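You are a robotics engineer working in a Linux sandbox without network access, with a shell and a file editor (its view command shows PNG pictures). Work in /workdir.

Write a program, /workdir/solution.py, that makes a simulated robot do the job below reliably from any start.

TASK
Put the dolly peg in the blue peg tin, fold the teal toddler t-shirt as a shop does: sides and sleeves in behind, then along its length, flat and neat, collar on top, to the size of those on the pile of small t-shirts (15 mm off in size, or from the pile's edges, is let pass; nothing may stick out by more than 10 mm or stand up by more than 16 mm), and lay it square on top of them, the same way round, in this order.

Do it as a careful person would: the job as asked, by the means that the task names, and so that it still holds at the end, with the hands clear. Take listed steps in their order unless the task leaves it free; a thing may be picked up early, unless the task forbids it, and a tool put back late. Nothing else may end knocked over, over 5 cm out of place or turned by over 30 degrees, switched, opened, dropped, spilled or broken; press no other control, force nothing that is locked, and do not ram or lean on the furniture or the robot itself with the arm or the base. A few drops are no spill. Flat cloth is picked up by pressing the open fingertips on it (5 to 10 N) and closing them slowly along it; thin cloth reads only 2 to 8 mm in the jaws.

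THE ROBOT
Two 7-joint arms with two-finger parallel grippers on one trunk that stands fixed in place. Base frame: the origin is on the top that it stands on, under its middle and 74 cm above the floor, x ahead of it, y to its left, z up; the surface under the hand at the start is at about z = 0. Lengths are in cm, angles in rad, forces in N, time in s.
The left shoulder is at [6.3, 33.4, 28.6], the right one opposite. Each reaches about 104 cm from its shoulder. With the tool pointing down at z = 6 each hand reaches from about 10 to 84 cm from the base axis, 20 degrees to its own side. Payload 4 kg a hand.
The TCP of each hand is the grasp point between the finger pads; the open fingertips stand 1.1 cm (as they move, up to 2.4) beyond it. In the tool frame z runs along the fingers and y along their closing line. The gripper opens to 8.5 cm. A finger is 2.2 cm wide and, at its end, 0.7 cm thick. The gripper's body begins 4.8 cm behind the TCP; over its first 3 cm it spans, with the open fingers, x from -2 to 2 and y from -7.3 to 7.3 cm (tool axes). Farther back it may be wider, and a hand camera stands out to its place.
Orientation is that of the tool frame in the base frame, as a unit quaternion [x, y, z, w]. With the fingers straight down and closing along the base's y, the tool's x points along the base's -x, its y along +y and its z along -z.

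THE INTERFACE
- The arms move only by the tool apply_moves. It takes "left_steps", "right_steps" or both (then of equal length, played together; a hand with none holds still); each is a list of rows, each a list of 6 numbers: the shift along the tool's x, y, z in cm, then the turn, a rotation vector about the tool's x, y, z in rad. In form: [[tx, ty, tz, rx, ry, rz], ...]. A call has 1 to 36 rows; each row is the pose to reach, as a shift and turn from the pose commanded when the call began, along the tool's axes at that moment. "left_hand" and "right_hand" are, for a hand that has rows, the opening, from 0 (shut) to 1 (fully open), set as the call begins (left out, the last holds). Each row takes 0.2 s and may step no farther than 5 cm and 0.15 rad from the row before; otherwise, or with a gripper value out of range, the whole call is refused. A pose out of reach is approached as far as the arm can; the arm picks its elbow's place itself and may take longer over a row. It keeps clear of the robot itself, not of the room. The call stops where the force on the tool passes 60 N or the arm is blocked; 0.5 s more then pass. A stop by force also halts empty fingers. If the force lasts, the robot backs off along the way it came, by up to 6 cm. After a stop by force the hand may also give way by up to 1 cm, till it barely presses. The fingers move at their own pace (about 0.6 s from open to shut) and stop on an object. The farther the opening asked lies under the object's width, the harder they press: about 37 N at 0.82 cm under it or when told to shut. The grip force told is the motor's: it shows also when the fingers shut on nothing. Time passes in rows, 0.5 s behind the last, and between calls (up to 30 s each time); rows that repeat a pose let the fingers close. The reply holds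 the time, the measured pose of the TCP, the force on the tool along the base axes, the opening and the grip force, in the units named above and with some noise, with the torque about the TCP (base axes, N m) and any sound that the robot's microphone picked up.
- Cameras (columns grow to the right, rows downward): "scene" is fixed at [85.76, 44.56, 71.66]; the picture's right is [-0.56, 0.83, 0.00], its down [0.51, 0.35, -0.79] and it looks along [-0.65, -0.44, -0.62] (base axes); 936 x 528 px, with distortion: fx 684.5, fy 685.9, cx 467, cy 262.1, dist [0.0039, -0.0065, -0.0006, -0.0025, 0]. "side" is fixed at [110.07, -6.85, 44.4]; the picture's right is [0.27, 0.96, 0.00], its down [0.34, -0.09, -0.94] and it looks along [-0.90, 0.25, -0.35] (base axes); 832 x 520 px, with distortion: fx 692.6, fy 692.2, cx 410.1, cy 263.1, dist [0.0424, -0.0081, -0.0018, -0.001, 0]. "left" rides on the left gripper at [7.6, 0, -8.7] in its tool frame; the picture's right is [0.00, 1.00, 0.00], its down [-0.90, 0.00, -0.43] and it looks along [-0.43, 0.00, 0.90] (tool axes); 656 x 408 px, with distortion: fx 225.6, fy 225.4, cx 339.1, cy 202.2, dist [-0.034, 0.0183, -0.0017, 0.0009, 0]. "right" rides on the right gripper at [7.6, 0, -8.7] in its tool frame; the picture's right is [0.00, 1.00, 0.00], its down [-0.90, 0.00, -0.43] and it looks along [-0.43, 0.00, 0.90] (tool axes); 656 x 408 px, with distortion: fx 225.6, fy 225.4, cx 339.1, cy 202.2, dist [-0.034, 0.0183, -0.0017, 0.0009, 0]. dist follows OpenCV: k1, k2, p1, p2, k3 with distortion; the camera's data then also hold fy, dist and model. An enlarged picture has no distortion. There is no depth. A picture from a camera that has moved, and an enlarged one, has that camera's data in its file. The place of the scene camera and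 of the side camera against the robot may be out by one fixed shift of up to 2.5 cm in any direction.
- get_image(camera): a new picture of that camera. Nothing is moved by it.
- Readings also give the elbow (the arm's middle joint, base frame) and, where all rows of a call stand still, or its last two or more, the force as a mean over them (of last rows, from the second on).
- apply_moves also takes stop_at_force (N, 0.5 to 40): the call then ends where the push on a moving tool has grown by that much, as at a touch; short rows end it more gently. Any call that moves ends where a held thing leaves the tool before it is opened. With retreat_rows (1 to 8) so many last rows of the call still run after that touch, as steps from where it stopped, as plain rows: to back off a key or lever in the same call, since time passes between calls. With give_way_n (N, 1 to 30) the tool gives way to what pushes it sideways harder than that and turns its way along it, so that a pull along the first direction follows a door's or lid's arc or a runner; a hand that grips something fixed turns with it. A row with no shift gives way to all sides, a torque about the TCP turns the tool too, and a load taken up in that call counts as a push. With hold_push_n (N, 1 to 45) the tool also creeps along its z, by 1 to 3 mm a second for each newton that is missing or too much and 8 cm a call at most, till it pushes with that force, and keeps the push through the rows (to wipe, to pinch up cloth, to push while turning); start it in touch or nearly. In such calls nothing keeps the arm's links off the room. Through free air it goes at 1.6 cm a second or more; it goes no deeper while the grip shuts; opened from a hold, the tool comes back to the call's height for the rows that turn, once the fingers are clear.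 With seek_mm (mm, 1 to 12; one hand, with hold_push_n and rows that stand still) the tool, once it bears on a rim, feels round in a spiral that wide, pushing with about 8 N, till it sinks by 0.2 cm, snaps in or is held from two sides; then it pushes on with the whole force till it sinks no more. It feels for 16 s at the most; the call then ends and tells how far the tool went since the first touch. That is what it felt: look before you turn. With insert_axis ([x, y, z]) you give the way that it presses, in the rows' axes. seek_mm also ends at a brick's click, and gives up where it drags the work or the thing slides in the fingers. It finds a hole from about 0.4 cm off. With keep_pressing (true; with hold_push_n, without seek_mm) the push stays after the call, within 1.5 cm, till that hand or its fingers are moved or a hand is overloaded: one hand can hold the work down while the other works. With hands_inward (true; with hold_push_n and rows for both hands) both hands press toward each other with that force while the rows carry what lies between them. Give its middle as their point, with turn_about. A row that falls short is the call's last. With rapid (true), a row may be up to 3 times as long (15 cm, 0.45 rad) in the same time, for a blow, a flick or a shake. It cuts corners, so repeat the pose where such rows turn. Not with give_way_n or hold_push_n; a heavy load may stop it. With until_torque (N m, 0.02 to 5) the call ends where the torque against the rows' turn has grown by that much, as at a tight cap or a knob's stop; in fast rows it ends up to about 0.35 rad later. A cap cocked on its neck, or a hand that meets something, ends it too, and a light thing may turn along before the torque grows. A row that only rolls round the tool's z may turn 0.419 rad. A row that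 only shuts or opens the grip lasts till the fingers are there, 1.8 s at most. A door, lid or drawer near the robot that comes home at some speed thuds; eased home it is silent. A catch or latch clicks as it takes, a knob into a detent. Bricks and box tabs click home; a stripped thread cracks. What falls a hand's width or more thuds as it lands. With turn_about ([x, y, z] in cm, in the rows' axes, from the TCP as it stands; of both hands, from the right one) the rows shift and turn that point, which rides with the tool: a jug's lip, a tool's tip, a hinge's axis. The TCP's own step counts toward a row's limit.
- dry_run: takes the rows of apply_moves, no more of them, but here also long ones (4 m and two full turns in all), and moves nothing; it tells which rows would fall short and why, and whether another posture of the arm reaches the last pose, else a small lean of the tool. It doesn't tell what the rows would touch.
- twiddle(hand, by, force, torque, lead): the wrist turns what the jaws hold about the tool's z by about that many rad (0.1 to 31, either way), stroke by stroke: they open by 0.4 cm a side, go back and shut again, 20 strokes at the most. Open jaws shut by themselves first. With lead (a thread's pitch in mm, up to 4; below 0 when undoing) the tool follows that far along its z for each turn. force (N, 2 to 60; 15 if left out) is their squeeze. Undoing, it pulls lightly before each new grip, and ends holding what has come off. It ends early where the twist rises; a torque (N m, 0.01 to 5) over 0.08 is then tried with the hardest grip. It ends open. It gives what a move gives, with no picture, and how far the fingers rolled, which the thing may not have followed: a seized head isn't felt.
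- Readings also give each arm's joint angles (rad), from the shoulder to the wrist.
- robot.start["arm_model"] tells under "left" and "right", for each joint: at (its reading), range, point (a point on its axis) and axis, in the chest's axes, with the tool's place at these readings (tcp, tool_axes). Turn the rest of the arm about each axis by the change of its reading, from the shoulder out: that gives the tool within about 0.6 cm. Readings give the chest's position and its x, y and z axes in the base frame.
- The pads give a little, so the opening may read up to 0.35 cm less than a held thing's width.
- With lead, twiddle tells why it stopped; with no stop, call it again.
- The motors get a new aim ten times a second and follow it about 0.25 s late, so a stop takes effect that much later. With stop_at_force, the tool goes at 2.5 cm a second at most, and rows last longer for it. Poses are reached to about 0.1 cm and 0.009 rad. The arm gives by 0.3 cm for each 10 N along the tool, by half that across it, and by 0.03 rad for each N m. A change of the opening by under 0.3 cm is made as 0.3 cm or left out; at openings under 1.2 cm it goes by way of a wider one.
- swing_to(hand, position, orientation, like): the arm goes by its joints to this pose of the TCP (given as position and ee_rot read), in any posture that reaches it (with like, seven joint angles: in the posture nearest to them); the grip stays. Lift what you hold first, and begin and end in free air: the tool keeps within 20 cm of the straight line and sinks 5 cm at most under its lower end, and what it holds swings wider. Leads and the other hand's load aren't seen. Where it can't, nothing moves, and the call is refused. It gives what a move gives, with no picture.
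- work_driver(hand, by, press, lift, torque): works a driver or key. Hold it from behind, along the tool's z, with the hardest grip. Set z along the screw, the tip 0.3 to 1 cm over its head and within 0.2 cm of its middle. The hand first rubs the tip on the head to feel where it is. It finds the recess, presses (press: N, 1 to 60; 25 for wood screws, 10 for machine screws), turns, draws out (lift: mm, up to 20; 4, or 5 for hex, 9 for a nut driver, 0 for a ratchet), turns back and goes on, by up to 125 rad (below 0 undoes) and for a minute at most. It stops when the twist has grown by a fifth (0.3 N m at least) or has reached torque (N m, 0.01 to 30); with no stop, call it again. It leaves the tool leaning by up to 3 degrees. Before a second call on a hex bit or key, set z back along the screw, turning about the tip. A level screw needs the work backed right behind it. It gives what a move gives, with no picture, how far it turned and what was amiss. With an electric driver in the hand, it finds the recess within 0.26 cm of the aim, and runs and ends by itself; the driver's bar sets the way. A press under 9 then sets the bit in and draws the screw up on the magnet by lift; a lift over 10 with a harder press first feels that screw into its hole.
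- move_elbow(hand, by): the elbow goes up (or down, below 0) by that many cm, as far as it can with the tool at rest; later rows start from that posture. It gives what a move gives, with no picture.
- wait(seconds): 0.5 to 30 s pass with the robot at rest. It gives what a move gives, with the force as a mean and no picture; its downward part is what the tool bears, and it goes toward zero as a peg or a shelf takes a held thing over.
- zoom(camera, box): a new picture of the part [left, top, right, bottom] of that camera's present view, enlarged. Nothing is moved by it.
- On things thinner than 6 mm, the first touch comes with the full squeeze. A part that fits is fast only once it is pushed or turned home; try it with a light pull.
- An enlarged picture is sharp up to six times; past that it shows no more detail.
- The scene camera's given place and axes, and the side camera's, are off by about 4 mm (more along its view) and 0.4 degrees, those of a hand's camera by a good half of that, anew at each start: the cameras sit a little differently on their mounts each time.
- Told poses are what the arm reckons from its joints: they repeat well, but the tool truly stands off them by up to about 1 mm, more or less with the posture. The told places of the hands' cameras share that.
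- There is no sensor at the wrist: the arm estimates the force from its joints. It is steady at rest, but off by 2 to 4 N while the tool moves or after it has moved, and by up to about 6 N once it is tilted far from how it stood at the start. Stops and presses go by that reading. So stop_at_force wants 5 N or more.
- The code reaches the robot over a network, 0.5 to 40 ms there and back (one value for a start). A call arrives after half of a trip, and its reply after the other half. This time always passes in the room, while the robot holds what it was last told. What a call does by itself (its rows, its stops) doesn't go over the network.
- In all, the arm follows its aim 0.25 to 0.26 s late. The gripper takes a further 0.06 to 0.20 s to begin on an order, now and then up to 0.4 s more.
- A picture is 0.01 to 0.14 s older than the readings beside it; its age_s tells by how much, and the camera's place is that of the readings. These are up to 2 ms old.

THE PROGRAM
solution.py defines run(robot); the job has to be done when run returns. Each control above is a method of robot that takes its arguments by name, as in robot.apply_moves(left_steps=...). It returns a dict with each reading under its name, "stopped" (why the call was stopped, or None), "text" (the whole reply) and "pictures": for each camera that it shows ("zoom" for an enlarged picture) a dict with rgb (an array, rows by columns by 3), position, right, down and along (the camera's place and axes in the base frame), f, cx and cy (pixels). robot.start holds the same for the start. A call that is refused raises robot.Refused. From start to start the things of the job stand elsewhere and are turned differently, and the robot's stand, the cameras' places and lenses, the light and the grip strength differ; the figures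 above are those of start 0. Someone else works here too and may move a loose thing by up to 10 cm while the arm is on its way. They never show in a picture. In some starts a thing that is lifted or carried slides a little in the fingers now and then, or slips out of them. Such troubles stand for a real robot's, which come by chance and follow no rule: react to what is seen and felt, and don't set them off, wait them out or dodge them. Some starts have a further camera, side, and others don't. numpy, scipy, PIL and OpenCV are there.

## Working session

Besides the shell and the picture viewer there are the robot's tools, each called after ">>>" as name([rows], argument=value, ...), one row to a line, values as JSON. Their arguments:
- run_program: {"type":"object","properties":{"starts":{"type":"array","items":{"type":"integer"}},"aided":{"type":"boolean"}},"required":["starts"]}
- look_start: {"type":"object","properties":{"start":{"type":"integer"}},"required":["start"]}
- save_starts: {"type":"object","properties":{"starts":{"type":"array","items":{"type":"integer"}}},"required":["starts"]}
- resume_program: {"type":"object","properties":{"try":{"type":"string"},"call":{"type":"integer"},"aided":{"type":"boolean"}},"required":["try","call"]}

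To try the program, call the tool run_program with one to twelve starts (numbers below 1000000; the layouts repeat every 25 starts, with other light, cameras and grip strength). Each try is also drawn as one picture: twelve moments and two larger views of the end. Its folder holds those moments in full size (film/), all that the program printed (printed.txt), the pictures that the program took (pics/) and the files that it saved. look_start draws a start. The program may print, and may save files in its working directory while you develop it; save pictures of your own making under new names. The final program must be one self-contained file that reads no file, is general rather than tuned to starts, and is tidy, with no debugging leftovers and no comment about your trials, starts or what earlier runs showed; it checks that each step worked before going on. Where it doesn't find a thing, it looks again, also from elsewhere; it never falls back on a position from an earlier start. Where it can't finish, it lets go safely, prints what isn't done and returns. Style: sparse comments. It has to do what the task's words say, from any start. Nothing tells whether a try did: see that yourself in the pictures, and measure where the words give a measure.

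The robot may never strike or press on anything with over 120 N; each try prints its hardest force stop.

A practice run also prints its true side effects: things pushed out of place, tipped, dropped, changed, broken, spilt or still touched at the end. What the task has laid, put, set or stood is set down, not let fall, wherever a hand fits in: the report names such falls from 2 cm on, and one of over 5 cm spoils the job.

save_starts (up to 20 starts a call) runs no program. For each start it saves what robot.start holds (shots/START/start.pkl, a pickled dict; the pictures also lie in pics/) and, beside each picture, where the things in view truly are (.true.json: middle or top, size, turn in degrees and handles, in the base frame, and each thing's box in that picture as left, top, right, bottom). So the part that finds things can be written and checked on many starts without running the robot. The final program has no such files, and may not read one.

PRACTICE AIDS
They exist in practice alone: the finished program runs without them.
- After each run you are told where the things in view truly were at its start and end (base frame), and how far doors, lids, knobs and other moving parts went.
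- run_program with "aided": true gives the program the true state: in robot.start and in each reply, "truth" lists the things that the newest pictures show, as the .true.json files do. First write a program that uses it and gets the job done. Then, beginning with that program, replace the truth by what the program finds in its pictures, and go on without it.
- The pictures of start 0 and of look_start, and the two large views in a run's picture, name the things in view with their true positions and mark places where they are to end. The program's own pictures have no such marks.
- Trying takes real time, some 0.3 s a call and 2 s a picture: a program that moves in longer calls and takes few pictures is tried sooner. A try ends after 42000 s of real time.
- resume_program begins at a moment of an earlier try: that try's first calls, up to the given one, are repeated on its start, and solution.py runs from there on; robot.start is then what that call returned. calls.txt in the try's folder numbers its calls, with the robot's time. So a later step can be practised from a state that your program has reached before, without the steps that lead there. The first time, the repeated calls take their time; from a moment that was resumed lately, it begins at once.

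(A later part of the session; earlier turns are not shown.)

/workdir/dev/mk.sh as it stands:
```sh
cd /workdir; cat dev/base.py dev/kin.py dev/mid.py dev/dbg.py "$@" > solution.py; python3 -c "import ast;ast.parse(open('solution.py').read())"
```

```bash
cd /workdir; wc -l src/* ; cat src/mk.sh; cat src/a_core.py
```

```text
  258 src/a_core.py
  232 src/b_see.py
  151 src/c_shirt.py
  202 src/d_plan.py
   27 src/e8.py
   79 src/e9.py
  141 src/e_work.py
   96 src/f_peg.py
  242 src/g_fold.py
   14 src/h_run.py
    1 src/mk.sh
    7 src/v1.txt
   28 src/z_dbg.py
 1478 total
cd /workdir/src; cat [a-y]_*.py z_dbg.py "$@" > ../solution.py; python3 -c "import ast;ast.parse(open('../solution.py').read())"
"""Puts the peg in its tin, spreads and folds the t-shirt, and lays it on the pile. Lengths are in cm."""
import itertools
import math
from collections import namedtuple

import cv2
import numpy as np
from scipy import ndimage, optimize
from scipy.spatial.transform import Rotation as Rot

SIDES = ("left", "right")
OTHER = {"left": "right", "right": "left"}
SIGN = {"left": 1, "right": -1}
UP = np.array([0.0, 0.0, 1.0])
OPEN = 8.5
TIP = 2.4
CAMERA_AT = np.array([7.6, 0.0, -8.7 - TIP])
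UPPER, FORE, HAND, SHOULDER_Z = 42.1, 31.4, 31.0 + TIP, 28.6


class Trouble(Exception):
    """The job can't go on."""


def xy(p):
    return np.array(p[:2], float)


def at(p, z):
    return np.array([p[0], p[1], z], float)


def norm(v):
    return np.linalg.norm(v, axis=-1)


def unit(v):
    return np.asarray(v, float) / (norm(v)[..., None] + 1e-12)


def dot(a, b):
    return (np.asarray(a) * b).sum(-1)


def wrap(a):
    return (a + math.pi) % (2 * math.pi) - math.pi


def heading(v):
    return np.arctan2(v[..., 1], v[..., 0])


def along(a):
    return np.stack([np.cos(a), np.sin(a)], -1)


def left_of(v):
    return np.stack([-v[..., 1], v[..., 0]], -1)


class Frame(namedtuple("Frame", "centre angle")):
    """A frame on the table. Its points are (across, along): to the right of its heading, and with it."""

    def way(self, v):
        v, ahead = np.asarray(v, float), along(self.angle)
        return v[..., 1:] * ahead - v[..., :1] * left_of(ahead)

    def place(self, p):
        return self.centre + self.way(p)

    def local(self, p):
        d, ahead = np.asarray(p) - self.centre, along(self.angle)
        return np.stack([-dot(d, left_of(ahead)), dot(d, ahead)], -1)


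def pose(p, z, yaw, lean=(0.0, 0.0)):
    """A hand's pose: its fingertips' place, the way its camera faces (not wrapped), and the fingers' lean from straight down."""
    p, lean = np.asarray(p, float), np.asarray(lean, float)
    return np.stack(np.broadcast_arrays(p[..., 0], p[..., 1], z, yaw, lean[..., 0], lean[..., 1]), -1)


def rotation(q):
    return Rot.from_rotvec([q[5], -q[4], 0]) * Rot.from_euler("z", q[3]) * Rot.from_quat([0, 1, 0, 0])


def pointing(q):
    tilt = norm(q[..., 4:])[..., None]
    return np.concatenate([q[..., 4:] * np.sinc(tilt / math.pi), -np.cos(tilt)], -1)


def tcp(q):
    return q[:3] - TIP * pointing(q)


def raised(q, by):
    return q + [0, 0, by, 0, 0, 0]


class Arm:
    """A rough model of an arm with its elbow up, good for ranking plans."""

    RADII = np.array([5.0] * 3 + [5.2] * 4 + [4.8] * 3 + [4.6] * 4 + [3.0, 3.0, 1.8, 2.8])
    HAND_BALLS = slice(10, None)

    def __init__(self, base):
        self.base, self.shoulder = base, at(base, SHOULDER_Z)

    def inward(self, p):
        """The yaw that has the wrist in the middle of its range."""
        return heading(p[..., :2] - self.base) + math.pi

    def joints(self, q):
        """Elbow and wrist, and how far the arm is from the ends of its reach."""
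        way = pointing(q)
        wrist = q[..., :3] - HAND * way
        span = norm(wrist - self.shoulder)
        ahead = unit(wrist - self.shoulder)
        cos = np.clip((UPPER ** 2 + span ** 2 - FORE ** 2) / (2 * UPPER * span), -1, 1)[..., None]
        elbow = self.shoulder + UPPER * (cos * ahead + np.sqrt(1 - cos ** 2) * unit(UP - ahead * ahead[..., 2:]))
        bend = np.arccos(np.clip(dot(unit(wrist - elbow), way), -1, 1))
        out = norm(wrist[..., :2] - self.base)
        return elbow, wrist, np.min([span - 25.5, 70.5 - span, (1.92 - bend) * 30, out - 14], 0)

    def twist(self, q):
        return self.inward(self.joints(q)[1]) - q[..., 3]

    def balls(self, q):
        elbow, wrist, _ = self.joints(q)
        way, tip = pointing(q), q[..., :3]
        side = np.concatenate([-along(q[..., 3]), 0 * tip[..., :1]], -1)
        side = unit(side - way * dot(side, way)[..., None])
        jaw = np.cross(way, side)
        points = [0 * tip + at(self.base, z) for z in (8, 18, SHOULDER_Z)]
        points += [self.shoulder + (elbow - self.shoulder) * t for t in (0.25, 0.5, 0.75, 1)]
        points += [elbow + (wrist - elbow) * t for t in (0.33, 0.67, 1)]
        points += [tip - way * d for d in (28, 23, 18, 13)]
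        points += [tip - way * 8 + jaw * 2.8, tip - way * 8 - jaw * 2.8, tip - way * 2, tip - way * 12 + side * 7.6]
        return np.stack(points, -2)

    def eye_pose(self, over, distance=58):
        """The pose that has the camera look at a place from as nearly above as it can, past the fingers."""
        out, tries = unit(over - self.base), []
        for tilt in sorted(np.arange(-10, 17) * 0.05, key=abs):
            q = pose(over - out * distance * math.sin(tilt), distance * math.cos(tilt), self.inward(over), out * (tilt + 0.17))
            q[:3] -= rotation(q).apply(CAMERA_AT)
            tries.append(q)
        return max(tries, key=lambda q: min(self.joints(q)[2], 1.5))


class Bot:
    """The robot, moved by poses of its fingertips."""

    def __init__(self, robot):
        self.robot, self.last = robot, robot.start
        start = robot.start if "arm_model" in robot.start else dev_model()  # DEV
        self.arm = {s: Arm(xy(start["arm_model"][s]["point"][0]) + xy(start["chest position"])) for s in SIDES}
        self.cmd = {s: self.measured(s) for s in SIDES}

    def measured(self, s):
        turn = Rot.from_quat(self.last[s + "_ee_rot"])
        way = turn.apply(UP)
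        tip = self.last[s + "_position"] + TIP * way
        lean = unit(way[:2]) * math.acos(np.clip(-way[2], -1, 1))
        yaw = heading((Rot.from_rotvec([-lean[1], lean[0], 0]) * turn).apply([-1, 0, 0]))
        joints = self.last[s + "_joint angles"]
        near = self.arm[s].inward(tip - HAND * way) - SIGN[s] * (joints[6] + joints[4] * math.cos(joints[5]))
        return pose(tip, tip[2], near + wrap(yaw - near), lean)

    def resync(self):
        """In free air: takes up where the hands are, if that isn't where they were sent."""
        for s in SIDES:
            miss = self.measured(s) - self.cmd[s]
            if norm(miss[:3]) > 0.6 or norm(miss[3:]) > 0.035:
                self.cmd[s] = self.measured(s)

    def contorted(self, s):
        return abs(self.last[s + "_joint angles"][2]) > 1.2

    def width(self, s):
        return self.last[s + "_width"]

    def rows(self, paths):
        args = {}
        for s, path in paths.items():
            back, turns = rotation(self.cmd[s]).inv(), [np.zeros(3)]
            for q in path:
                turn = (back * rotation(q)).as_rotvec()
                turns.append(min((turn, turn - 2 * math.pi * unit(turn)), key=lambda t: norm(t - turns[-1])))
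            shifts = back.apply([tcp(q) - tcp(self.cmd[s]) for q in path])
            args[s + "_steps"] = np.c_[shifts, turns[1:]].round(4).tolist()
        return args

    def steps(self, paths, step, turn):
        """The paths from where the hands are now, cut into rows no longer than step and turn."""
        paths = {s: np.vstack([self.cmd[s], path]) for s, path in paths.items()}
        gaps = np.array([np.diff(path, axis=0) for path in paths.values()])
        need = np.maximum(norm(gaps[..., :3]) / step, (np.abs(gaps[..., 3]) + norm(gaps[..., 4:])) / turn).max(0)
        counts = np.maximum(1, np.ceil(need)).astype(int)
        return {s: np.vstack([np.linspace(a, b, n + 1)[1:] for a, b, n in zip(path, path[1:], counts)])
                for s, path in paths.items()}

    def go(self, paths, step=4.6, grip=None, **options):
        """Moves the hands in step through their poses; True if they got to the end."""
        paths = self.steps(paths, step, 0.145)
        hands = {s + "_hand": min(1.0, width / OPEN) for s, width in (grip or {}).items()}
        turns = max(np.ptp(np.r_[self.cmd[s][3], path[:, 3]]) for s, path in paths.items())
        count = 36 if turns < 2.7 else 18
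        for i in range(0, len(next(iter(paths.values()))), count):
            part = {s: path[i:i + count] for s, path in paths.items()}
            self.last = self.robot.apply_moves(**self.rows(part), **hands, **options)
            cut = bool(self.last["stopped"]) or "out of reach" in self.last["text"]
            for s, path in part.items():
                self.cmd[s] = self.measured(s) if cut else path[-1]
            if cut:
                return False
        return True

    def can(self, paths):
        rows = self.rows(self.steps(paths, 25, 1.5))
        self.verdict = self.robot.dry_run(**{name: steps[:36] for name, steps in rows.items()})["text"]  # DEV
        return "fall short" not in self.verdict

    def grip(self, widths):
        return self.go({s: [self.cmd[s]] for s in widths}, grip=widths)

    def swing(self, s, q):
        arm = self.arm[s]
        like = [-SIGN[s] * float(heading(xy(q) - arm.base)), 0.3, 0.0, 1.3, 0.0, 1.4, SIGN[s] * float(arm.twist(q))]
        try:
            self.last = self.robot.swing_to(hand=s, position=tcp(q).tolist(), orientation=rotation(q).as_quat().tolist(), like=like)
        except self.robot.Refused:
            return False
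        self.cmd[s] = self.measured(s)
        return not self.last["stopped"]

    def picture(self, camera):
        return self.robot.get_image(camera=camera)["pictures"][camera]

    def zoom(self, camera, picture, centre, radius):
        ring = centre + radius * along(np.arange(12) * math.pi / 6)
        uv = np.nan_to_num(project(picture, np.c_[ring, np.zeros(12)]))
        size = np.array(picture["rgb"].shape[1::-1])
        low = np.clip(uv.min(0), 0, size - 40)
        box = np.r_[low, np.clip(uv.max(0), low + 40, size)]
        return self.robot.zoom(camera=camera, box=box.astype(int).tolist())["pictures"]["zoom"]


def project(picture, points):
    d = np.asarray(points, float) - picture["position"]
    z = d @ picture["along"]
    z = np.where(z < 1, np.nan, z)
    x, y = d @ picture["right"] / z, d @ picture["down"] / z
    k = picture.get("dist")
    if k is not None:
        r2 = x * x + y * y
        g = np.where(r2 < 4, 1 + k[0] * r2 + k[1] * r2 ** 2 + k[4] * r2 ** 3, np.nan)
        x, y = x * g + 2 * k[2] * x * y + k[3] * (r2 + 2 * x * x), y * g + k[2] * (r2 + 2 * y * y) + 2 * k[3] * x * y
    return np.stack([picture["cx"] + picture["f"] * x, picture["cy"] + picture.get("fy", picture["f"]) * y], -1)
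```

```bash
cd /workdir; cat src/b_see.py
```

```text
class Grid:
    """A patch of the level plane as seen from above: rows run along -x, columns along -y."""

    def __init__(self, centre, half, scale):
        self.scale = scale
        self.corner = xy(centre) + half
        self.shape = tuple(np.broadcast_to(np.round(2 * np.asarray(half) * scale).astype(int), 2))

    def places(self, cells):
        return self.corner - (np.asarray(cells) + 0.5) / self.scale

    def cells(self, places):
        return (self.corner - np.asarray(places)) * self.scale - 0.5

    def all_places(self):
        return self.places(np.moveaxis(np.indices(self.shape), 0, -1))

    def sample(self, field, places, outside):
        cells = np.moveaxis(self.cells(places), -1, 0)
        return ndimage.map_coordinates(field, cells, order=1, cval=outside, output=float)

    def disc(self, radius):
        n = 2 * max(1, round(radius * self.scale)) + 1
        return cv2.getStructuringElement(cv2.MORPH_ELLIPSE, (n, n))

    def opened(self, mask, radius):
        return cv2.morphologyEx(mask.astype(np.uint8), cv2.MORPH_OPEN, self.disc(radius)) > 0

    def closed(self, mask, radius):
        return cv2.morphologyEx(mask.astype(np.uint8), cv2.MORPH_CLOSE, self.disc(radius)) > 0

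    def grown(self, mask, radius):
        return cv2.dilate(mask.astype(np.uint8), self.disc(radius)) > 0

    def depth(self, mask):
        """Distance to the mask's edge, above zero inside it."""
        inside, outside = (cv2.distanceTransform(m.astype(np.uint8), cv2.DIST_L2, 0) for m in (mask, ~mask))
        return np.clip(np.where(mask, inside - 0.5, 0.5 - outside) / self.scale, -200, 200)

    def blobs(self, mask, least):
        labels, n = ndimage.label(mask)
        sizes = np.bincount(labels.ravel(), minlength=n + 1)[1:] / self.scale ** 2
        return [ndimage.binary_fill_holes(labels == i + 1) for i in np.argsort(-sizes) if sizes[i] >= least]

    def area(self, mask):
        return mask.sum() / self.scale ** 2

    def outline(self, mask):
        found = cv2.findContours(mask.astype(np.uint8), cv2.RETR_EXTERNAL, cv2.CHAIN_APPROX_NONE)[0]
        return self.places(max(found, key=len)[:, 0, ::-1])

    def middle(self, mask):
        return self.places(ndimage.center_of_mass(mask))

    def box(self, mask):
        """The least rectangle round the mask: its frame, headed along its length, and its width and length."""
        centre, size, angle = cv2.minAreaRect(self.outline(mask).astype(np.float32))
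        angle = math.radians(angle + (90 if size[1] > size[0] else 0))
        return Frame(np.array(centre), angle), np.sort(size) + 1 / self.scale

    def hull(self, mask):
        return self.filled(cv2.convexHull(self.outline(mask).astype(np.float32))[:, 0])

    def filled(self, polygon):
        mask = np.zeros(self.shape, np.uint8)
        return cv2.fillPoly(mask, [np.round(self.cells(polygon)[:, ::-1] * 16).astype(np.int32)], 1, shift=4) > 0


def tints(rgb):
    """Green against red, and blue against green."""
    f = np.log(rgb.astype(np.float32) + 2)
    return f[..., 1] - f[..., 0], f[..., 2] - f[..., 1]


class View:
    """A picture laid onto a grid at height z; its tints are told against the table's."""

    def __init__(self, picture, grid, z, table):
        self.grid = grid
        self.table_is = table  # DEV
        places = grid.all_places()
        uv = np.nan_to_num(project(picture, np.dstack([places, np.full(grid.shape, z)])), nan=-9).astype(np.float32)
        h, w = picture["rgb"].shape[:2]
        self.seen = (uv[..., 0] > 1) & (uv[..., 0] < w - 2) & (uv[..., 1] > 1) & (uv[..., 1] < h - 2)
        self.rgb = cv2.remap(np.asarray(picture["rgb"], np.float32), uv[..., 0], uv[..., 1], cv2.INTER_LINEAR)
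        soft = cv2.GaussianBlur(self.rgb, (0, 0), 1.0)
        u, v = tints(soft)
        self.u, self.v, self.light = u - table[0], v - table[1], soft[..., 1] / table[2]
        self.clipped = soft[..., 0] > 247

    def table(self):
        return self.seen & (self.u > -0.075) & ((self.u < 0.1) | self.clipped & (self.u < 0.25)) & (np.abs(self.v) < 0.17)

    def coloured(self):
        """Neither the table's colour nor the grey of the robot, nor a blend of the two."""
        return self.seen & (self.light > 0.25) & ((self.u < -0.11) | (np.abs(self.v - 1.55 * self.u) > 0.33))

    def teal(self):
        return self.seen & (self.u > 0.34) & (self.v > 0.45 * self.u) & (self.v < 1.05 * self.u) & (self.light > 0.15)

    def printed(self):
        """White or yellow, as the print on the shirt's front."""
        return self.seen & (self.light > 0.9) & (self.u > -0.05) & (self.u < 0.4) & ((self.u > 0.12) | (self.v < -0.15))

    def blue(self):
        return self.seen & (self.u > 0.25) & (self.v > 0.57) & (self.v > 1.2 * self.u)

    def red(self):
        return self.seen & (self.u < -0.2) & (self.v > 0.2)


def table_colour(picture):
    """The commonest wood colour of the top ahead of the robot, and how much of it is washed out."""
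    rgb = View(picture, Grid((32, 0), np.array([22, 30]), 2), 0, (0, 0, 1)).rgb.reshape(-1, 3)
    u, v = tints(rgb)
    wood = (rgb[:, 1] > 40) & (u < 0.02) & (u > -0.45) & (v < -0.1)
    if wood.sum() < 200:
        return (-0.25, -0.43, 130.0), 1.0
    return (np.median(u[wood]), np.median(v[wood]), np.median(rgb[wood, 1])), float(np.mean(rgb[:, 1] > 245))


TABLE = Grid((35, 0), np.array([45, 70]), 2)
Thing = namedtuple("Thing", "frame size")


def rectangle(size):
    return np.array([[-1, 1], [1, 1], [1, -1], [-1, -1]]) * np.asarray(size) / 2


def patches(grid, mask, least):
    return grid.blobs(grid.closed(grid.opened(mask, 0.2), 0.4), least)


def find_tin(view, on_top):
    for mask in patches(view.grid, view.blue(), 40):
        frame, size = view.grid.box(mask)
        if 5 < size[0] < 14 and 11 < size[1] < 22 and on_top(frame.centre):
            return Thing(frame, size)
    return None


def find_pile(view, on_top):
    """The top shirt of the pile, headed toward its collar, where the shoulders leave the corners bare."""
    for mask in patches(view.grid, view.red(), 150):
        frame, size = view.grid.box(mask)
        if 15 < size[0] and size[1] < 24 and view.grid.area(mask) > 0.8 * size.prod() and on_top(frame.centre):
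            bare = norm(view.grid.outline(mask)[:, None] - frame.place(rectangle(size))).min(0)
            quarter = int(np.argmax(np.minimum(bare, np.roll(bare, -1)) + [0.2, 0, 0.2, 0]))
            return Thing(Frame(frame.centre, frame.angle - quarter * math.pi / 2), size[::-1] if quarter % 2 else size)
    return None


def peg_kernels(scale, angle):
    """A peg's quarters as filters: light wood, a dark slot, and a shadow round it."""
    size = 12 * scale + 1
    across, length = np.moveaxis(Frame(0, angle).local(Grid((0, 0), size / scale / 2, 3 * scale).all_places()), -1, 0)
    beyond = np.maximum(np.abs(across) - 0.7, np.abs(length) - 4.5)
    shade = np.select([beyond > 0, (np.abs(across) < 0.17) & (length < 1)], [-0.5, -1.0], 1.0)
    for a, b in itertools.product((1, -1), repeat=2):
        part = (beyond < 0.7) & (a * across > 0) & (b * length > 0)
        kernel = np.where(part, shade - shade[part].mean(), 0).astype(np.float32)
        yield cv2.resize(kernel * 18 / np.abs(kernel).sum(), (size, size), interpolation=cv2.INTER_AREA)


def find_peg(view, within):
    """The likeliest place of the peg, and its contrast."""
    grid, angles = view.grid, np.arange(48) * math.pi / 24
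    light, wood = np.log(view.rgb[..., 1] + 2), view.table().astype(np.float32)
    share, ground = (cv2.GaussianBlur(f, (0, 0), 2 * grid.scale) for f in (wood, wood * light))
    light = np.clip(light - ground / (share + 1e-3), -0.7, 0.4)
    quarters = np.array([[cv2.filter2D(light, -1, k) for k in peg_kernels(grid.scale, a)] for a in angles])
    hidden = grid.opened(~view.seen | (view.light < 0.3), 0.5)
    scores = (2 * quarters.min(1) + quarters.mean(1)) / 3 * (within & (share > 0.7) & (grid.depth(hidden) < -2.5))
    best = np.unravel_index(scores.argmax(), scores.shape)
    return Frame(grid.places(best[1:]), angles[best[0]]), scores[best]


def find_shirt(view):
    """The teal patch, with its print."""
    grid = view.grid
    for teal in patches(grid, view.teal(), 60):
        return patches(grid, teal | grid.hull(teal) & view.printed(), 0)[0]
    return None


class Room:
    """What is known of the top: where it ends, what stands on it, and how much room there is at each place."""

    LOW, TALL = 4.3, 16.0

    def __init__(self, posts):
        self.to_posts = np.min([norm(TABLE.all_places() - p) for p in posts], 0) - 5.5
        self.inside = self.to_low = self.to_others = np.full(TABLE.shape, 99.0)
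        self.tin = self.pile = None

    def learn(self, views):
        shirt = np.any([mask for mask in map(find_shirt, views) if mask is not None] + [self.inside > 999], 0)
        taken = np.any([TABLE.opened(v.coloured(), 0.5) for v in views], 0) & ~TABLE.grown(shirt, 1.5)
        bare = TABLE.closed(np.any([v.table() for v in views], 0) & ~taken | shirt, 0.5)
        parts = TABLE.blobs(TABLE.opened(bare, 1.5), 500)
        if not parts:
            raise Trouble("the table top is not made out")
        top = TABLE.hull(parts[0])
        self.inside = TABLE.depth(top)
        for view in views:
            self.follow(view)
        self.to_others = -TABLE.depth(TABLE.opened(top & ~bare & (self.to_posts > 8) & (self.to_low > 4), 1.0))

    def on_top(self, p):
        return TABLE.sample(self.inside, [p], -99)[0] > -2

    def follow(self, view, least=3.0):
        """Keeps track of the tin and the pile, if they are seen to have moved by at least that much."""
        def newer(old, new):
            return new if new and (not old or norm(new.frame.centre - old.frame.centre) >= least) else old

        self.tin, self.pile = newer(self.tin, find_tin(view, self.on_top)), newer(self.pile, find_pile(view, self.on_top))
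        low = np.zeros(TABLE.shape, bool)
        for thing in filter(None, (self.tin, self.pile)):
            low |= TABLE.filled(thing.frame.place(rectangle(thing.size + 0.6)))
        self.to_low = -TABLE.depth(low)

    def space(self):
        ahead = TABLE.all_places()[..., 0] - 3
        return np.min([self.inside, self.to_posts, self.to_low, self.to_others - 2, ahead], 0)

    def headroom(self, points):
        low, others = (TABLE.sample(field, points[..., :2], 99) for field in (self.to_low, self.to_others))
        z = points[..., 2]
        return np.min([z + 0.5, np.maximum(z - self.LOW, low - 1), np.maximum(z - self.TALL, others)], 0)
```

```bash
cd /workdir; cat src/c_shirt.py
```

```text
HEM, CUFF = np.array([14.5, -18.5]), np.array([22.4, 10.0])
HEM_OUT, CUFF_OUT = unit([1.0, -1.0]), unit([1.0, 0.2])
HALF = np.array([HEM, (14.3, 3.8), (18.0, 3.0), CUFF, (12.3, 15.8), (5.9, 18.6), (4.8, 19.8), (2.5, 18.7), (0, 18.4)])
PATTERN = np.vstack([HALF, HALF[-2::-1] * [-1, 1]])
SHEET = Grid((0, 0), 60, 4)
PATTERN_DEPTH = SHEET.depth(SHEET.filled(PATTERN)) - 0.1
Tip = namedtuple("Tip", "point out merit")
Block = namedtuple("Block", "frame size ragged")


def dense(polygon, step):
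    return np.vstack([np.linspace(a, b, int(norm(b - a) / step) + 1, endpoint=False)
                      for a, b in zip(polygon, np.roll(polygon, -1, 0))])


class Crease(namedtuple("Crease", "angle offset")):
    """A line across the pattern; what lies beyond it is turned over."""

    def beyond(self, p):
        return dot(p, along(self.angle)) - self.offset

    def mirrored(self, p):
        return p - 2 * self.beyond(p)[..., None] * along(self.angle)

    def folded(self, p):
        return np.where(self.beyond(p)[..., None] > 0, self.mirrored(p), p)

    def depth(self, p):
        layers = SHEET.sample(PATTERN_DEPTH, [p, self.mirrored(p)], -30)
        return np.minimum(-self.beyond(p), layers.max(0))


NO_CREASE = Crease(0.0, 50.0)


class Lie(namedtuple("Lie", "frame crease misfit")):
    """How the shirt lies, if it is flat but for one crease."""

    def place(self, p):
        return self.frame.place(self.crease.folded(p))

    def under(self, place):
        """The points of the pattern that lie at a place, one for each layer."""
        p = self.frame.local(place)
        layers = np.array([p, self.crease.mirrored(p)])
        depths = SHEET.sample(PATTERN_DEPTH, layers, -30)
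        return layers[depths >= min(-1.5, depths.max())]

    def covered(self, p):
        """How deep the pattern's point p lies inside the other layer."""
        return SHEET.sample(PATTERN_DEPTH, [self.crease.mirrored(p)], -30)[0]


class Catalogue:
    """The pattern's outlines under all single creases, to be matched at any turn."""

    RADII, TURNS = np.arange(4, 28, 1.5), np.arange(72) * math.pi / 36

    def __init__(self):
        self.polar = self.RADII[:, None, None] * along(self.TURNS)
        cells = Grid((0, 0), 30, 1).all_places()
        self.creases = [Crease(a, d) for a in self.TURNS[::2] for d in np.arange(0, 24, 2.0)]
        self.middles = [cells[c.depth(cells) > 0].mean(0) for c in self.creases]
        self.shapes = np.array([self.signature(c.depth(m + self.polar)) for c, m in zip(self.creases, self.middles)])

    def signature(self, depth):
        return np.clip(depth, -2, 2) * np.sqrt(self.RADII)[:, None]

    def guesses(self, cloth, count):
        seen = self.signature(cloth.depth(Frame(cloth.middle, 0.0).place(self.polar)))
        overlap = np.fft.irfft((np.fft.rfft(seen) * np.fft.rfft(self.shapes).conj()).sum(1))
        cost = (self.shapes ** 2).sum((1, 2)) - 2 * overlap.max(1)
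        for i in np.argsort(cost)[:count]:
            angle = self.TURNS[overlap[i].argmax()]
            yield np.r_[cloth.middle - Frame(0, angle).way(self.middles[i]), angle, self.creases[i]]


class Cloth:
    """The shirt as seen from above."""

    def __init__(self, view, mask):
        self.view = view  # DEV
        self.grid, self.mask, self.places = view.grid, mask, view.grid.all_places()
        self.area, self.middle = self.grid.area(mask), self.grid.middle(mask)
        self.edge, self.field = self.grid.outline(mask), self.grid.depth(mask)
        self.shade = ndimage.gaussian_gradient_magnitude(np.log(view.rgb[..., 1] + 2), 0.15 * self.grid.scale) * self.grid.scale
        self.print_area = self.grid.area(self.grid.opened(view.printed() & (self.field > 0.5), 0.25))

    def depth(self, p):
        return self.grid.sample(self.field, p, -20)

    def extreme(self, way, near, within):
        """The point of the outline that lies farthest along way, near a place."""
        gaps = norm(self.edge - near)
        edge = self.edge[gaps <= max(within, gaps.min())]
        reach = edge @ way
        return edge[reach > reach.max() - 0.15].mean(0)

    def rim(self, frame, across, end):
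        """Where the outline ends along a frame, at its head (1) or foot (-1), that far across it."""
        line = frame.place(np.c_[np.full(240, across), end * np.linspace(0, 24, 240)])
        return line[np.flatnonzero(np.r_[True, self.depth(line[1:]) > 0])[-1]]

    def tip(self, way, near, within):
        """A corner of the outline. A sharp one with no other edges near it is likely a single layer."""
        point = self.extreme(way, near, within)
        gaps = norm(self.places - point)
        out = unit(point - self.places[self.mask & (gaps < 3.5)].mean(0))
        inner = self.shade[(self.field > 0.55) & (gaps < 4)]
        rough = np.percentile(inner, 90) if len(inner) else 1.0
        return Tip(point, out, -10 * max(self.mask[gaps < 3].mean(), 0.24) - 3 * rough)

    def tips(self):
        disc = self.grid.disc(3.0).astype(np.float32)
        share = self.grid.sample(cv2.filter2D(self.mask.astype(np.float32), -1, disc / disc.sum()), self.edge, 1)
        found = []
        for p in self.edge[np.argsort(share)[:np.count_nonzero(share < 0.42)]]:
            if all(norm(p - tip.point) > 4 for tip in found):
                found.append(self.tip(unit(p - self.places[self.mask & (norm(self.places - p) < 3.5)].mean(0)), p, 1.5))
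        return found

    def lie(self, catalogue):
        edge, rim = self.edge[::6], dense(PATTERN, 1.5)

        def misses(x):
            frame, crease = Frame(x[:2], x[2]), Crease(*x[3:])
            return np.r_[crease.depth(frame.local(edge)), np.minimum(self.depth(frame.place(crease.folded(rim))), 0)]

        fits = [optimize.least_squares(misses, x, loss="cauchy", f_scale=0.5, x_scale=[1, 1, 0.05, 0.05, 1], max_nfev=30)
                for x in catalogue.guesses(self, 14)]
        best = min(fits, key=lambda fit: fit.cost)
        x = best.x
        crease = Crease(*x[3:]) if Crease(*x[3:]).beyond(PATTERN).max() > 2.5 else NO_CREASE
        return Lie(Frame(x[:2], x[2]), crease, np.minimum(np.abs(best.fun), 3).sum() / len(edge))

    def block(self, angle):
        """The folded shirt as a rectangle headed about that way, and how far anything sticks out of it."""
        for _ in range(3):
            frame = Frame(self.middle, angle)
            x, y = frame.local(self.edge).T
            band = (y > y.min() + 2) & (y < y.max() - 4.5)
            sides = [band & (k * x > 0) for k in (-1, 1)]
            if min(side.sum() for side in sides) < 20:
                return Block(frame, np.zeros(2), 99.0)
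            angle -= np.mean([np.polyfit(y[side], x[side], 1)[0] for side in sides])
        low = np.array([np.median(x[sides[0]]), np.median(y[(y < 0) & (np.abs(x) < 0.7 * x.max())])])
        high = np.array([np.median(x[sides[1]]), y.max()])
        ragged = max(low[0] - x.min(), x.max() - high[0], low[1] - y.min())
        return Block(Frame(frame.place((low + high) / 2), frame.angle), high - low, ragged)
```

```bash
cd /workdir; cat src/d_plan.py src/e_work.py
```

```text
Hold = namedtuple("Hold", "points yaws")
Route = namedtuple("Route", "poses hands index cost")
PRESS_Z, DRAG = 0.05, 5.0
ARCH, PITCH = 0.6, 0.5
STACK_DRAG, STACK_PITCH, STACK_Z = 2.5, 0.6, 1.5


def path(keys):
    """Keys of poses [..., hold, 6] as paths [..., hold, key, 6]."""
    return np.stack(np.broadcast_arrays(*keys), -2)


def pinching(hold, lean=(0.0, 0.0)):
    return [pose(hold.points - np.multiply(lean, z), z, hold.yaws, lean) for z in (9, PRESS_Z)]


def leaving(keys):
    """The keys, and one more that draws the fingers out and up."""
    return keys + [pose(keys[-1][..., :2] - 4 * keys[-1][..., 4:], keys[-1][..., 2] + 9, keys[-1][..., 3], keys[-1][..., 4:])]


def lifting(hold, starts, way, depth, floor=0.0):
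    """Keys that lift the cloth till it hangs free and bring the held points over the starts."""
    middles = [p.mean(-2, keepdims=True) for p in (hold.points, starts)]
    before, after = hold.points - middles[0], starts - middles[1]
    if starts.shape[-2] == 2:
        turn = wrap(heading(after) - heading(before))[..., :1]
    else:
        turn = wrap(heading(way) - hold.yaws)
    keys = pinching(hold)
    for t, spread, z in ((0, 0.3, 0.4 * depth), (0, 1, depth + 4), (0.25, 1, depth + 7), (0.5, 1, depth + 7 + floor),
                         (0.75, 1, depth + 7 + floor), (1, 1, depth + 2 + floor)):
        reach = norm(before) + (norm(after) - norm(before)) * spread
        place = middles[0] + (middles[1] - middles[0]) * t + along(heading(before) + turn * t) * reach[..., None]
        keys.append(pose(place, z, hold.yaws + turn * t))
    return keys


def laying(hold, ends, way, depth, end_z=0.5, rock=0.0):
    """Keys that lift the cloth and lay it down along way, drawing it straight. Rocking raises the second hand for a while."""
    keys = lifting(hold, ends - way * (depth + DRAG + 2), way, depth)
    if rock:
        for i in (3, 4, 5):
            arm = keys[i][..., :2] - keys[i][..., :2].mean(-2, keepdims=True)
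            keys[i] = keys[i] + pose(arm * (math.cos(rock) - 1), norm(arm) * math.sin(rock) * np.array([-0.6, 1.4]), 0)
    low = pose(ends - way * 4, max(3.0, end_z), keys[-1][..., 3])
    return keys + [keys[-1] + (low - keys[-1]) * t for t in (1 / 3, 2 / 3, 1)] + [pose(ends, end_z, low[..., 3])]


def folding(keys, ends, end_z):
    """The keys, and more that take the held points over in an arch to the ends."""
    start = keys[-1]
    shift = ends - start[..., :2]
    end = pose(ends, end_z, start[..., 3], -unit(shift) * PITCH)
    rise = pose((0, 0), 0.8 + ARCH * norm(shift) / 2, 0)
    return keys + [start + (end - start) * (1 - math.cos(a)) / 2 + rise * math.sin(a) for a in np.arange(1, 7) * math.pi / 6]


def stacking(hold, ends, way, depth, floor):
    """Keys that lift a packet by one end and lay it down along way on a floor, the fingers trailing with it."""
    keys = lifting(hold, ends - way * (depth + STACK_DRAG), way, depth, floor)
    lean = pose((0, 0), 0, 0, -way * STACK_PITCH)
    keys = [q + lean * np.clip((i - 1) / 5, 0, 1) for i, q in enumerate(keys)]
    end = pose(ends, floor + STACK_Z, keys[-1][..., 3]) + lean
    bulge = pose(way * 2, 2, 0)
    return keys + [keys[-1] + (end - keys[-1]) * t + bulge * math.sin(t * math.pi) for t in (0.25, 0.5, 0.75, 1)]


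def gaps(balls, radii, others, other_radii):
    """How far each ball is from the nearest of the others."""
    return (norm(balls[..., None, :] - others[..., None, :, :]) - other_radii).min(-1) - radii


class Planner:
    """Finds routes that keep the arms in reach and clear of everything. A route's poses run by key and hand."""

    BODY = np.array([(0, 0, 3)] + [(-0.7 - 0.37 * (z - 10), 0, z) for z in range(10, 71, 6)])
    BODY_RADII = np.array([7.0] + [5.3] * 11)
    HOME = np.array([38.0, 0.0])
    # How far a pose may be bent: in place, height, yaw, and lean with and across the yaw.
    PINCH_GIVE = (0, 0, 0, 0.1, 0.2, 0.02)
    LAY_GIVE = (0, 0, 0, 0.2, 0.3, 0.3)
    HANG_GIVE = (0, 0, 0, 0.35, 0.45, 0.45)
    FREE_GIVE = (6, 6, 6, 0.35, 0.35, 0.35)

    def __init__(self, arms, room):
        self.arms, self.room = [arms[s] for s in SIDES], room
        self.tried = []  # DEV
        parks = [np.array([46.0, 51.0 * SIGN[s]]) for s in SIDES]
        self.parked = np.array([pose(p, 26, arm.inward(p)) for p, arm in zip(parks, self.arms)])

    def faults(self, poses):
        """By how much the pairs of poses miss each of their limits."""
        radii, hand = Arm.RADII, Arm.HAND_BALLS
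        balls = [arm.balls(poses[..., i, :]) for i, arm in enumerate(self.arms)]
        between, middle = poses[..., 0, :2] - poses[..., 1, :2], poses[..., :2].mean(-2)
        ahead = unit(sum(unit(middle - arm.base) for arm in self.arms) + (0.3, 0))
        uncrossed = dot(between, left_of(ahead)) + 0.4 * norm(between)
        spare = [uncrossed[..., None]]
        for i, (arm, own) in enumerate(zip(self.arms, balls)):
            q = poses[..., i, :]
            spare += [gaps(own[..., 5:, :], radii[5:], balls[1 - i], radii) - 1,
                      gaps(own[..., 7:, :], radii[7:], self.BODY, self.BODY_RADII) - 1.5,
                      gaps(own[..., hand, :], radii[hand], own[..., :6, :], radii[:6]) - 3.5,
                      self.room.headroom(own[..., hand, :]) - radii[hand],
                      np.stack([2 * arm.joints(q)[2] - 1, (2.8 - np.abs(arm.twist(q))) * 20], -1)]
        return np.maximum(0, -np.concatenate(spare, -1))

    def choices(self, paths):
        """Each way to give the paths [..., hold, key, 6] to the hands; a hand without one is parked."""
        count = paths.shape[-3]
        for hands in itertools.permutations(range(2), count):
            for flips in itertools.product((0, math.pi), repeat=count):
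                poses = np.tile(self.parked, paths.shape[:-3] + paths.shape[-2:-1] + (1, 1))
                for q, hand, flip in zip(np.moveaxis(paths, -3, 0), hands, flips):
                    twist = self.arms[hand].twist(q) - flip
                    turns = np.round((twist.max(-1) + twist.min(-1)) / (4 * math.pi))[..., None]
                    poses[..., hand, :] = q + pose((0, 0), 0, flip + 2 * math.pi * turns)
                yield hands, poses

    def strain(self, poses):
        """A quick guess at the cost of routes before they are bent."""
        height = poses[..., 2].min(-1)
        return (self.faults(poses).sum(-1) * np.select([height <= PRESS_Z, height < 8], [0.3, 0.06], 0.02)).sum(-1)

    def least_strain(self, keys):
        return np.min([self.strain(poses) for _, poses in self.choices(path(keys))], 0)

    def bend(self, poses, give):
        """The poses, bent within their give till they are safe, and the cost of that; None if they can't be."""
        ahead, nudges = along(poses[..., 3]), 1e-3 * np.eye(13, 12, -1).reshape(13, 1, 2, 6)

        def bent(u):
            d = u * give
            return poses + np.concatenate([d[..., :4], d[..., 4:5] * ahead + d[..., 5:] * left_of(ahead)], -1)

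        def cost(x):
            u = x.reshape(poses.shape)
            faults = (self.faults(bent(u + nudges)) ** 2).sum(-1)
            steps = np.diff(u, axis=0, prepend=u[:1], append=u[-1:])
            slope = ((faults[1:] - faults[0]) * 1e3).T.reshape(u.shape) + 0.2 * u - 0.4 * np.diff(steps, axis=0)
            return faults[0].sum() + 0.1 * (u ** 2).sum() + 0.2 * (steps ** 2).sum(), slope.ravel()

        fit = optimize.minimize(cost, np.zeros(poses.size), jac=True, method="L-BFGS-B",
                                bounds=[(-3, 3)] * poses.size, options={"maxiter": 70, "ftol": 1e-4})
        result = bent(fit.x.reshape(poses.shape))
        self.tried.append((self.faults(result), result))  # DEV
        return (result, fit.fun) if self.faults(result).max() < 1.0 else None

    def routes(self, paths, costs=0.0, tries=24):
        """Safe routes along one of the paths [choice, hold, key, 6], the cheapest first."""
        paths = paths.reshape((-1,) + paths.shape[-3:])
        costs = np.broadcast_to(costs, len(paths))
        ranked = []
        for hands, poses in self.choices(paths):
            guess = costs + self.strain(poses)
            # Each later pick of a kind counts for less, so that other kinds get their turn.
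            ranked += [(guess[i] + 0.5 * n, hands, i, poses[i]) for n, i in enumerate(np.argsort(guess)[:tries])]
        ranked.sort(key=lambda entry: entry[0])
        for start in range(0, tries, 6):
            found = []
            for _, hands, i, poses in ranked[start:start + 6]:
                give = np.where(poses[..., 2:3] < 8, self.LAY_GIVE, self.HANG_GIVE)
                give[1] = self.PINCH_GIVE
                give[:, [h for h in range(2) if h not in hands]] = 0
                safe = self.bend(poses, give)
                if safe:
                    found.append(Route(safe[0], hands, i, costs[i] + safe[1]))
            yield from sorted(found, key=lambda route: route.cost)

    def flight(self, start, goal):
        """A route through the air that goes round each arm's own base, with the hands well apart."""
        t = (1 - np.cos(np.linspace(0, math.pi, 15)[1:-1, None])) / 2
        bases = np.array([arm.base for arm in self.arms])
        out, back = start[:, :2] - bases, goal[:, :2] - bases
        poses = start + (goal - start) * t[..., None]
        radius = norm(out) + (norm(back) - norm(out)) * t
        places = bases + along(heading(out) + (heading(back) - heading(out)) * t) * radius[..., None]
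        between = places - places[:, ::-1]
        poses[..., :2] = places + unit(between) * np.maximum(0, 14 - norm(between) / 2)[..., None]
        poses[..., 2] = np.maximum(poses[..., 2], 12)
        safe = self.bend(poses, np.array(self.FREE_GIVE))
        return np.concatenate([safe[0], [goal]]) if safe else None

    def placements(self, outlines, count=8):
        """Frames that put the weighted outlines on free table, the best few for each heading, and their costs."""
        lattice = Grid((0, 0), 60, 0.3).all_places().reshape(-1, 2)
        parts = [np.vstack([dense(o, 2.5), lattice[SHEET.sample(SHEET.filled(o), lattice, 0) > 0.5]]) for o, _ in outlines]
        points = np.vstack(parts)
        weights = np.concatenate([np.full(len(part), weight) for part, (_, weight) in zip(parts, outlines)])
        centres, space = Grid(self.HOME, np.array([34, 46]), 0.5).all_places().reshape(-1, 1, 2), self.room.space()
        found = []
        for angle in np.arange(24) * math.pi / 12:
            places = Frame(centres, angle).place(points)
            cost = 0.1 * np.clip(1.5 - TABLE.sample(space, places, -20), 0, 9) ** 2 @ weights
            cost += (norm(np.average(places, 1, weights) - self.HOME) / 20) ** 2
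            found += [(centres[i], [angle], cost[i]) for i in np.argsort(cost)[:count]]
        found.sort(key=lambda entry: entry[2])
        centres, angles, costs = map(np.array, zip(*[entry for entry in found if entry[2] < found[0][2] + 25]))
        return Frame(centres, angles), costs


Shot = namedtuple("Shot", "camera picture")
STATIONS = np.array([(38.0, 26.0), (38.0, -26.0), (46.0, 0.0)])
JAWS, WIPE_JAWS = 3.0, 1.3


def by_side(poses, hands=(0, 1)):
    return {SIDES[i]: poses[:, i] for i in hands}


class Worker:
    """Looks about, and takes the hands where they are wanted."""

    def __init__(self, robot):
        self.bot = Bot(robot)
        self.room = Room([np.zeros(2)] + [arm.base for arm in self.bot.arm.values()])
        self.planner = Planner(self.bot.arm, self.room)
        self.colours, self.eyes = {}, SIDES

    def view(self, shot, grid, z):
        return View(shot.picture, grid, z, self.colours[shot.camera])

    def closeup(self, shot, centre, radius, z):
        picture = self.bot.zoom(shot.camera, shot.picture, centre, radius)
        return self.view(Shot(shot.camera, picture), Grid(centre, radius + 1, 8), z)

    def survey(self):
        """Finds which hand cameras see well, and maps the top with them."""
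        self.swing([self.bot.arm[s].eye_pose(over) for s, over in zip(SIDES, STATIONS)])
        shots, washed = [Shot(s, self.bot.picture(s)) for s in SIDES], {}
        for s, picture in shots:
            self.colours[s], washed[s] = table_colour(picture)
        self.eyes = [s for s in SIDES if washed[s] <= max(0.3, min(washed.values()))]
        shots = [shot if shot.camera in self.eyes else self.look(over) for shot, over in zip(shots, STATIONS)]
        shots.append(self.look(STATIONS[2]))
        self.room.learn([self.view(shot, TABLE, 1.5) for shot in shots[::-1]])
        return shots[::-1]

    def look(self, over, distance=58):
        poses = {s: self.bot.arm[s].eye_pose(over, distance) for s in self.eyes}
        for s in sorted(poses, key=lambda s: abs(norm(over - self.bot.arm[s].base) - 44)):
            goal = self.planner.parked.copy()
            goal[SIDES.index(s)] = poses[s]
            if self.fly(goal, {s: OPEN}):
                return Shot(s, self.bot.picture(s))
        raise Trouble("no camera can be brought over the work")

    def locate(self, name, finder):
        """The tin or the pile, measured from straight above, and the view of it."""
        places = [thing.frame.centre for thing in [getattr(self.room, name)] if thing] + list(STATIONS)
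        for _ in range(6):
            if not places:
                break
            over = places.pop(0)
            shot = self.look(over, 48)
            rough = finder(self.view(shot, TABLE, 3.2), self.room.on_top)
            if rough and norm(rough.frame.centre - over) > 7:
                places.insert(0, rough.frame.centre)
            elif rough:
                view = self.closeup(shot, rough.frame.centre, 17, 3.2)
                if thing := finder(view, self.room.on_top):
                    self.room.follow(view, 0)
                    return thing, view
        raise Trouble(f"the {name} is not found")

    def swing(self, goal):
        waiting = dict(zip(SIDES, goal))
        for s in SIDES * 2:
            if s in waiting and self.bot.swing(s, waiting[s]):
                del waiting[s]
        return not waiting

    def hop(self, goal, grip):
        self.bot.resync()
        poses = self.planner.flight(np.array([self.bot.cmd[s] for s in SIDES]), goal)
        return poses is not None and self.bot.can(by_side(poses)) and self.bot.go(by_side(poses), grip=grip)

    def fly(self, goal, grip=None):
        """Takes both hands through the air, by way of their parking places if need be."""
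        return self.hop(goal, grip) or self.swing(self.planner.parked) and self.hop(goal, grip)

    def approach(self, routes, opening):
        """Brings the hands over the start of the first route that the arms can follow."""
        for route in routes:
            for s, park in zip(SIDES, self.planner.parked):
                if self.bot.contorted(s) and self.bot.cmd[s][2] > 15:
                    self.bot.swing(s, park)
            paths = by_side(route.poses[1:], route.hands)
            if self.fly(route.poses[0], dict.fromkeys(paths, opening)) and self.bot.can(paths):
                return route
        return None

    def pinch(self, poses):
        poses = {s: raised(q, norm(q[4:])) for s, q in poses.items()}
        if self.bot.go({s: [raised(q, 2)] for s, q in poses.items()}):
            self.bot.go({s: [q] for s, q in poses.items()}, step=0.8)
            self.bot.grip(dict.fromkeys(poses, 0))
        return self.holding(poses)

    def holding(self, sides):
        return all(0.1 < self.bot.width(s) < 2 for s in sides)

    def carry(self, paths):
        """Follows the paths with the cloth. After a slip, what is still held is laid down all the same."""
        if self.bot.go(paths):
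            return self.holding(paths)
        key = np.sum([norm(p[:, :3] - self.bot.cmd[s][:3]) for s, p in paths.items()], 0).argmin()
        if not self.bot.go({s: p[key:] for s, p in paths.items()}):
            self.lower(paths)
        return False

    def lower(self, sides):
        drop = min(self.bot.cmd[s][2] for s in sides) - 6
        if drop > 0:
            self.bot.go({s: [raised(self.bot.cmd[s], -drop)] for s in sides}, stop_at_force=15)

    def let_go(self, sides, opening=JAWS, away=None):
        self.bot.grip(dict.fromkeys(sides, opening))
        self.bot.go({s: [away[s] if away else raised(self.bot.cmd[s], 9)] for s in sides}, step=3)

    def handle(self, routes, wipe=0.0):
        """Takes the cloth along one of the routes. Gives that route, or None, and whether the cloth came along."""
        route = self.approach(routes, JAWS)
        if not route:
            return None, False
        paths = by_side(route.poses, route.hands)
        done = self.pinch({s: p[1] for s, p in paths.items()}) and self.carry({s: p[2:-1] for s, p in paths.items()})
        if done and wipe:
            self.bot.grip(dict.fromkeys(paths, WIPE_JAWS))
            self.bot.go({s: [p[-2] - pose(wipe * unit(p[-2, 4:]), 0, 0)] for s, p in paths.items()}, step=1.5)
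        self.let_go(paths, away=done and {s: p[-1] for s, p in paths.items()})
        return route, done

    def give_up(self):
        """Sets down whatever is held, and draws the hands back."""
        for s in SIDES:
            if self.bot.width(s) < 2:
                self.lower([s])
            if self.bot.cmd[s][2] < 10:
                self.let_go([s])
```

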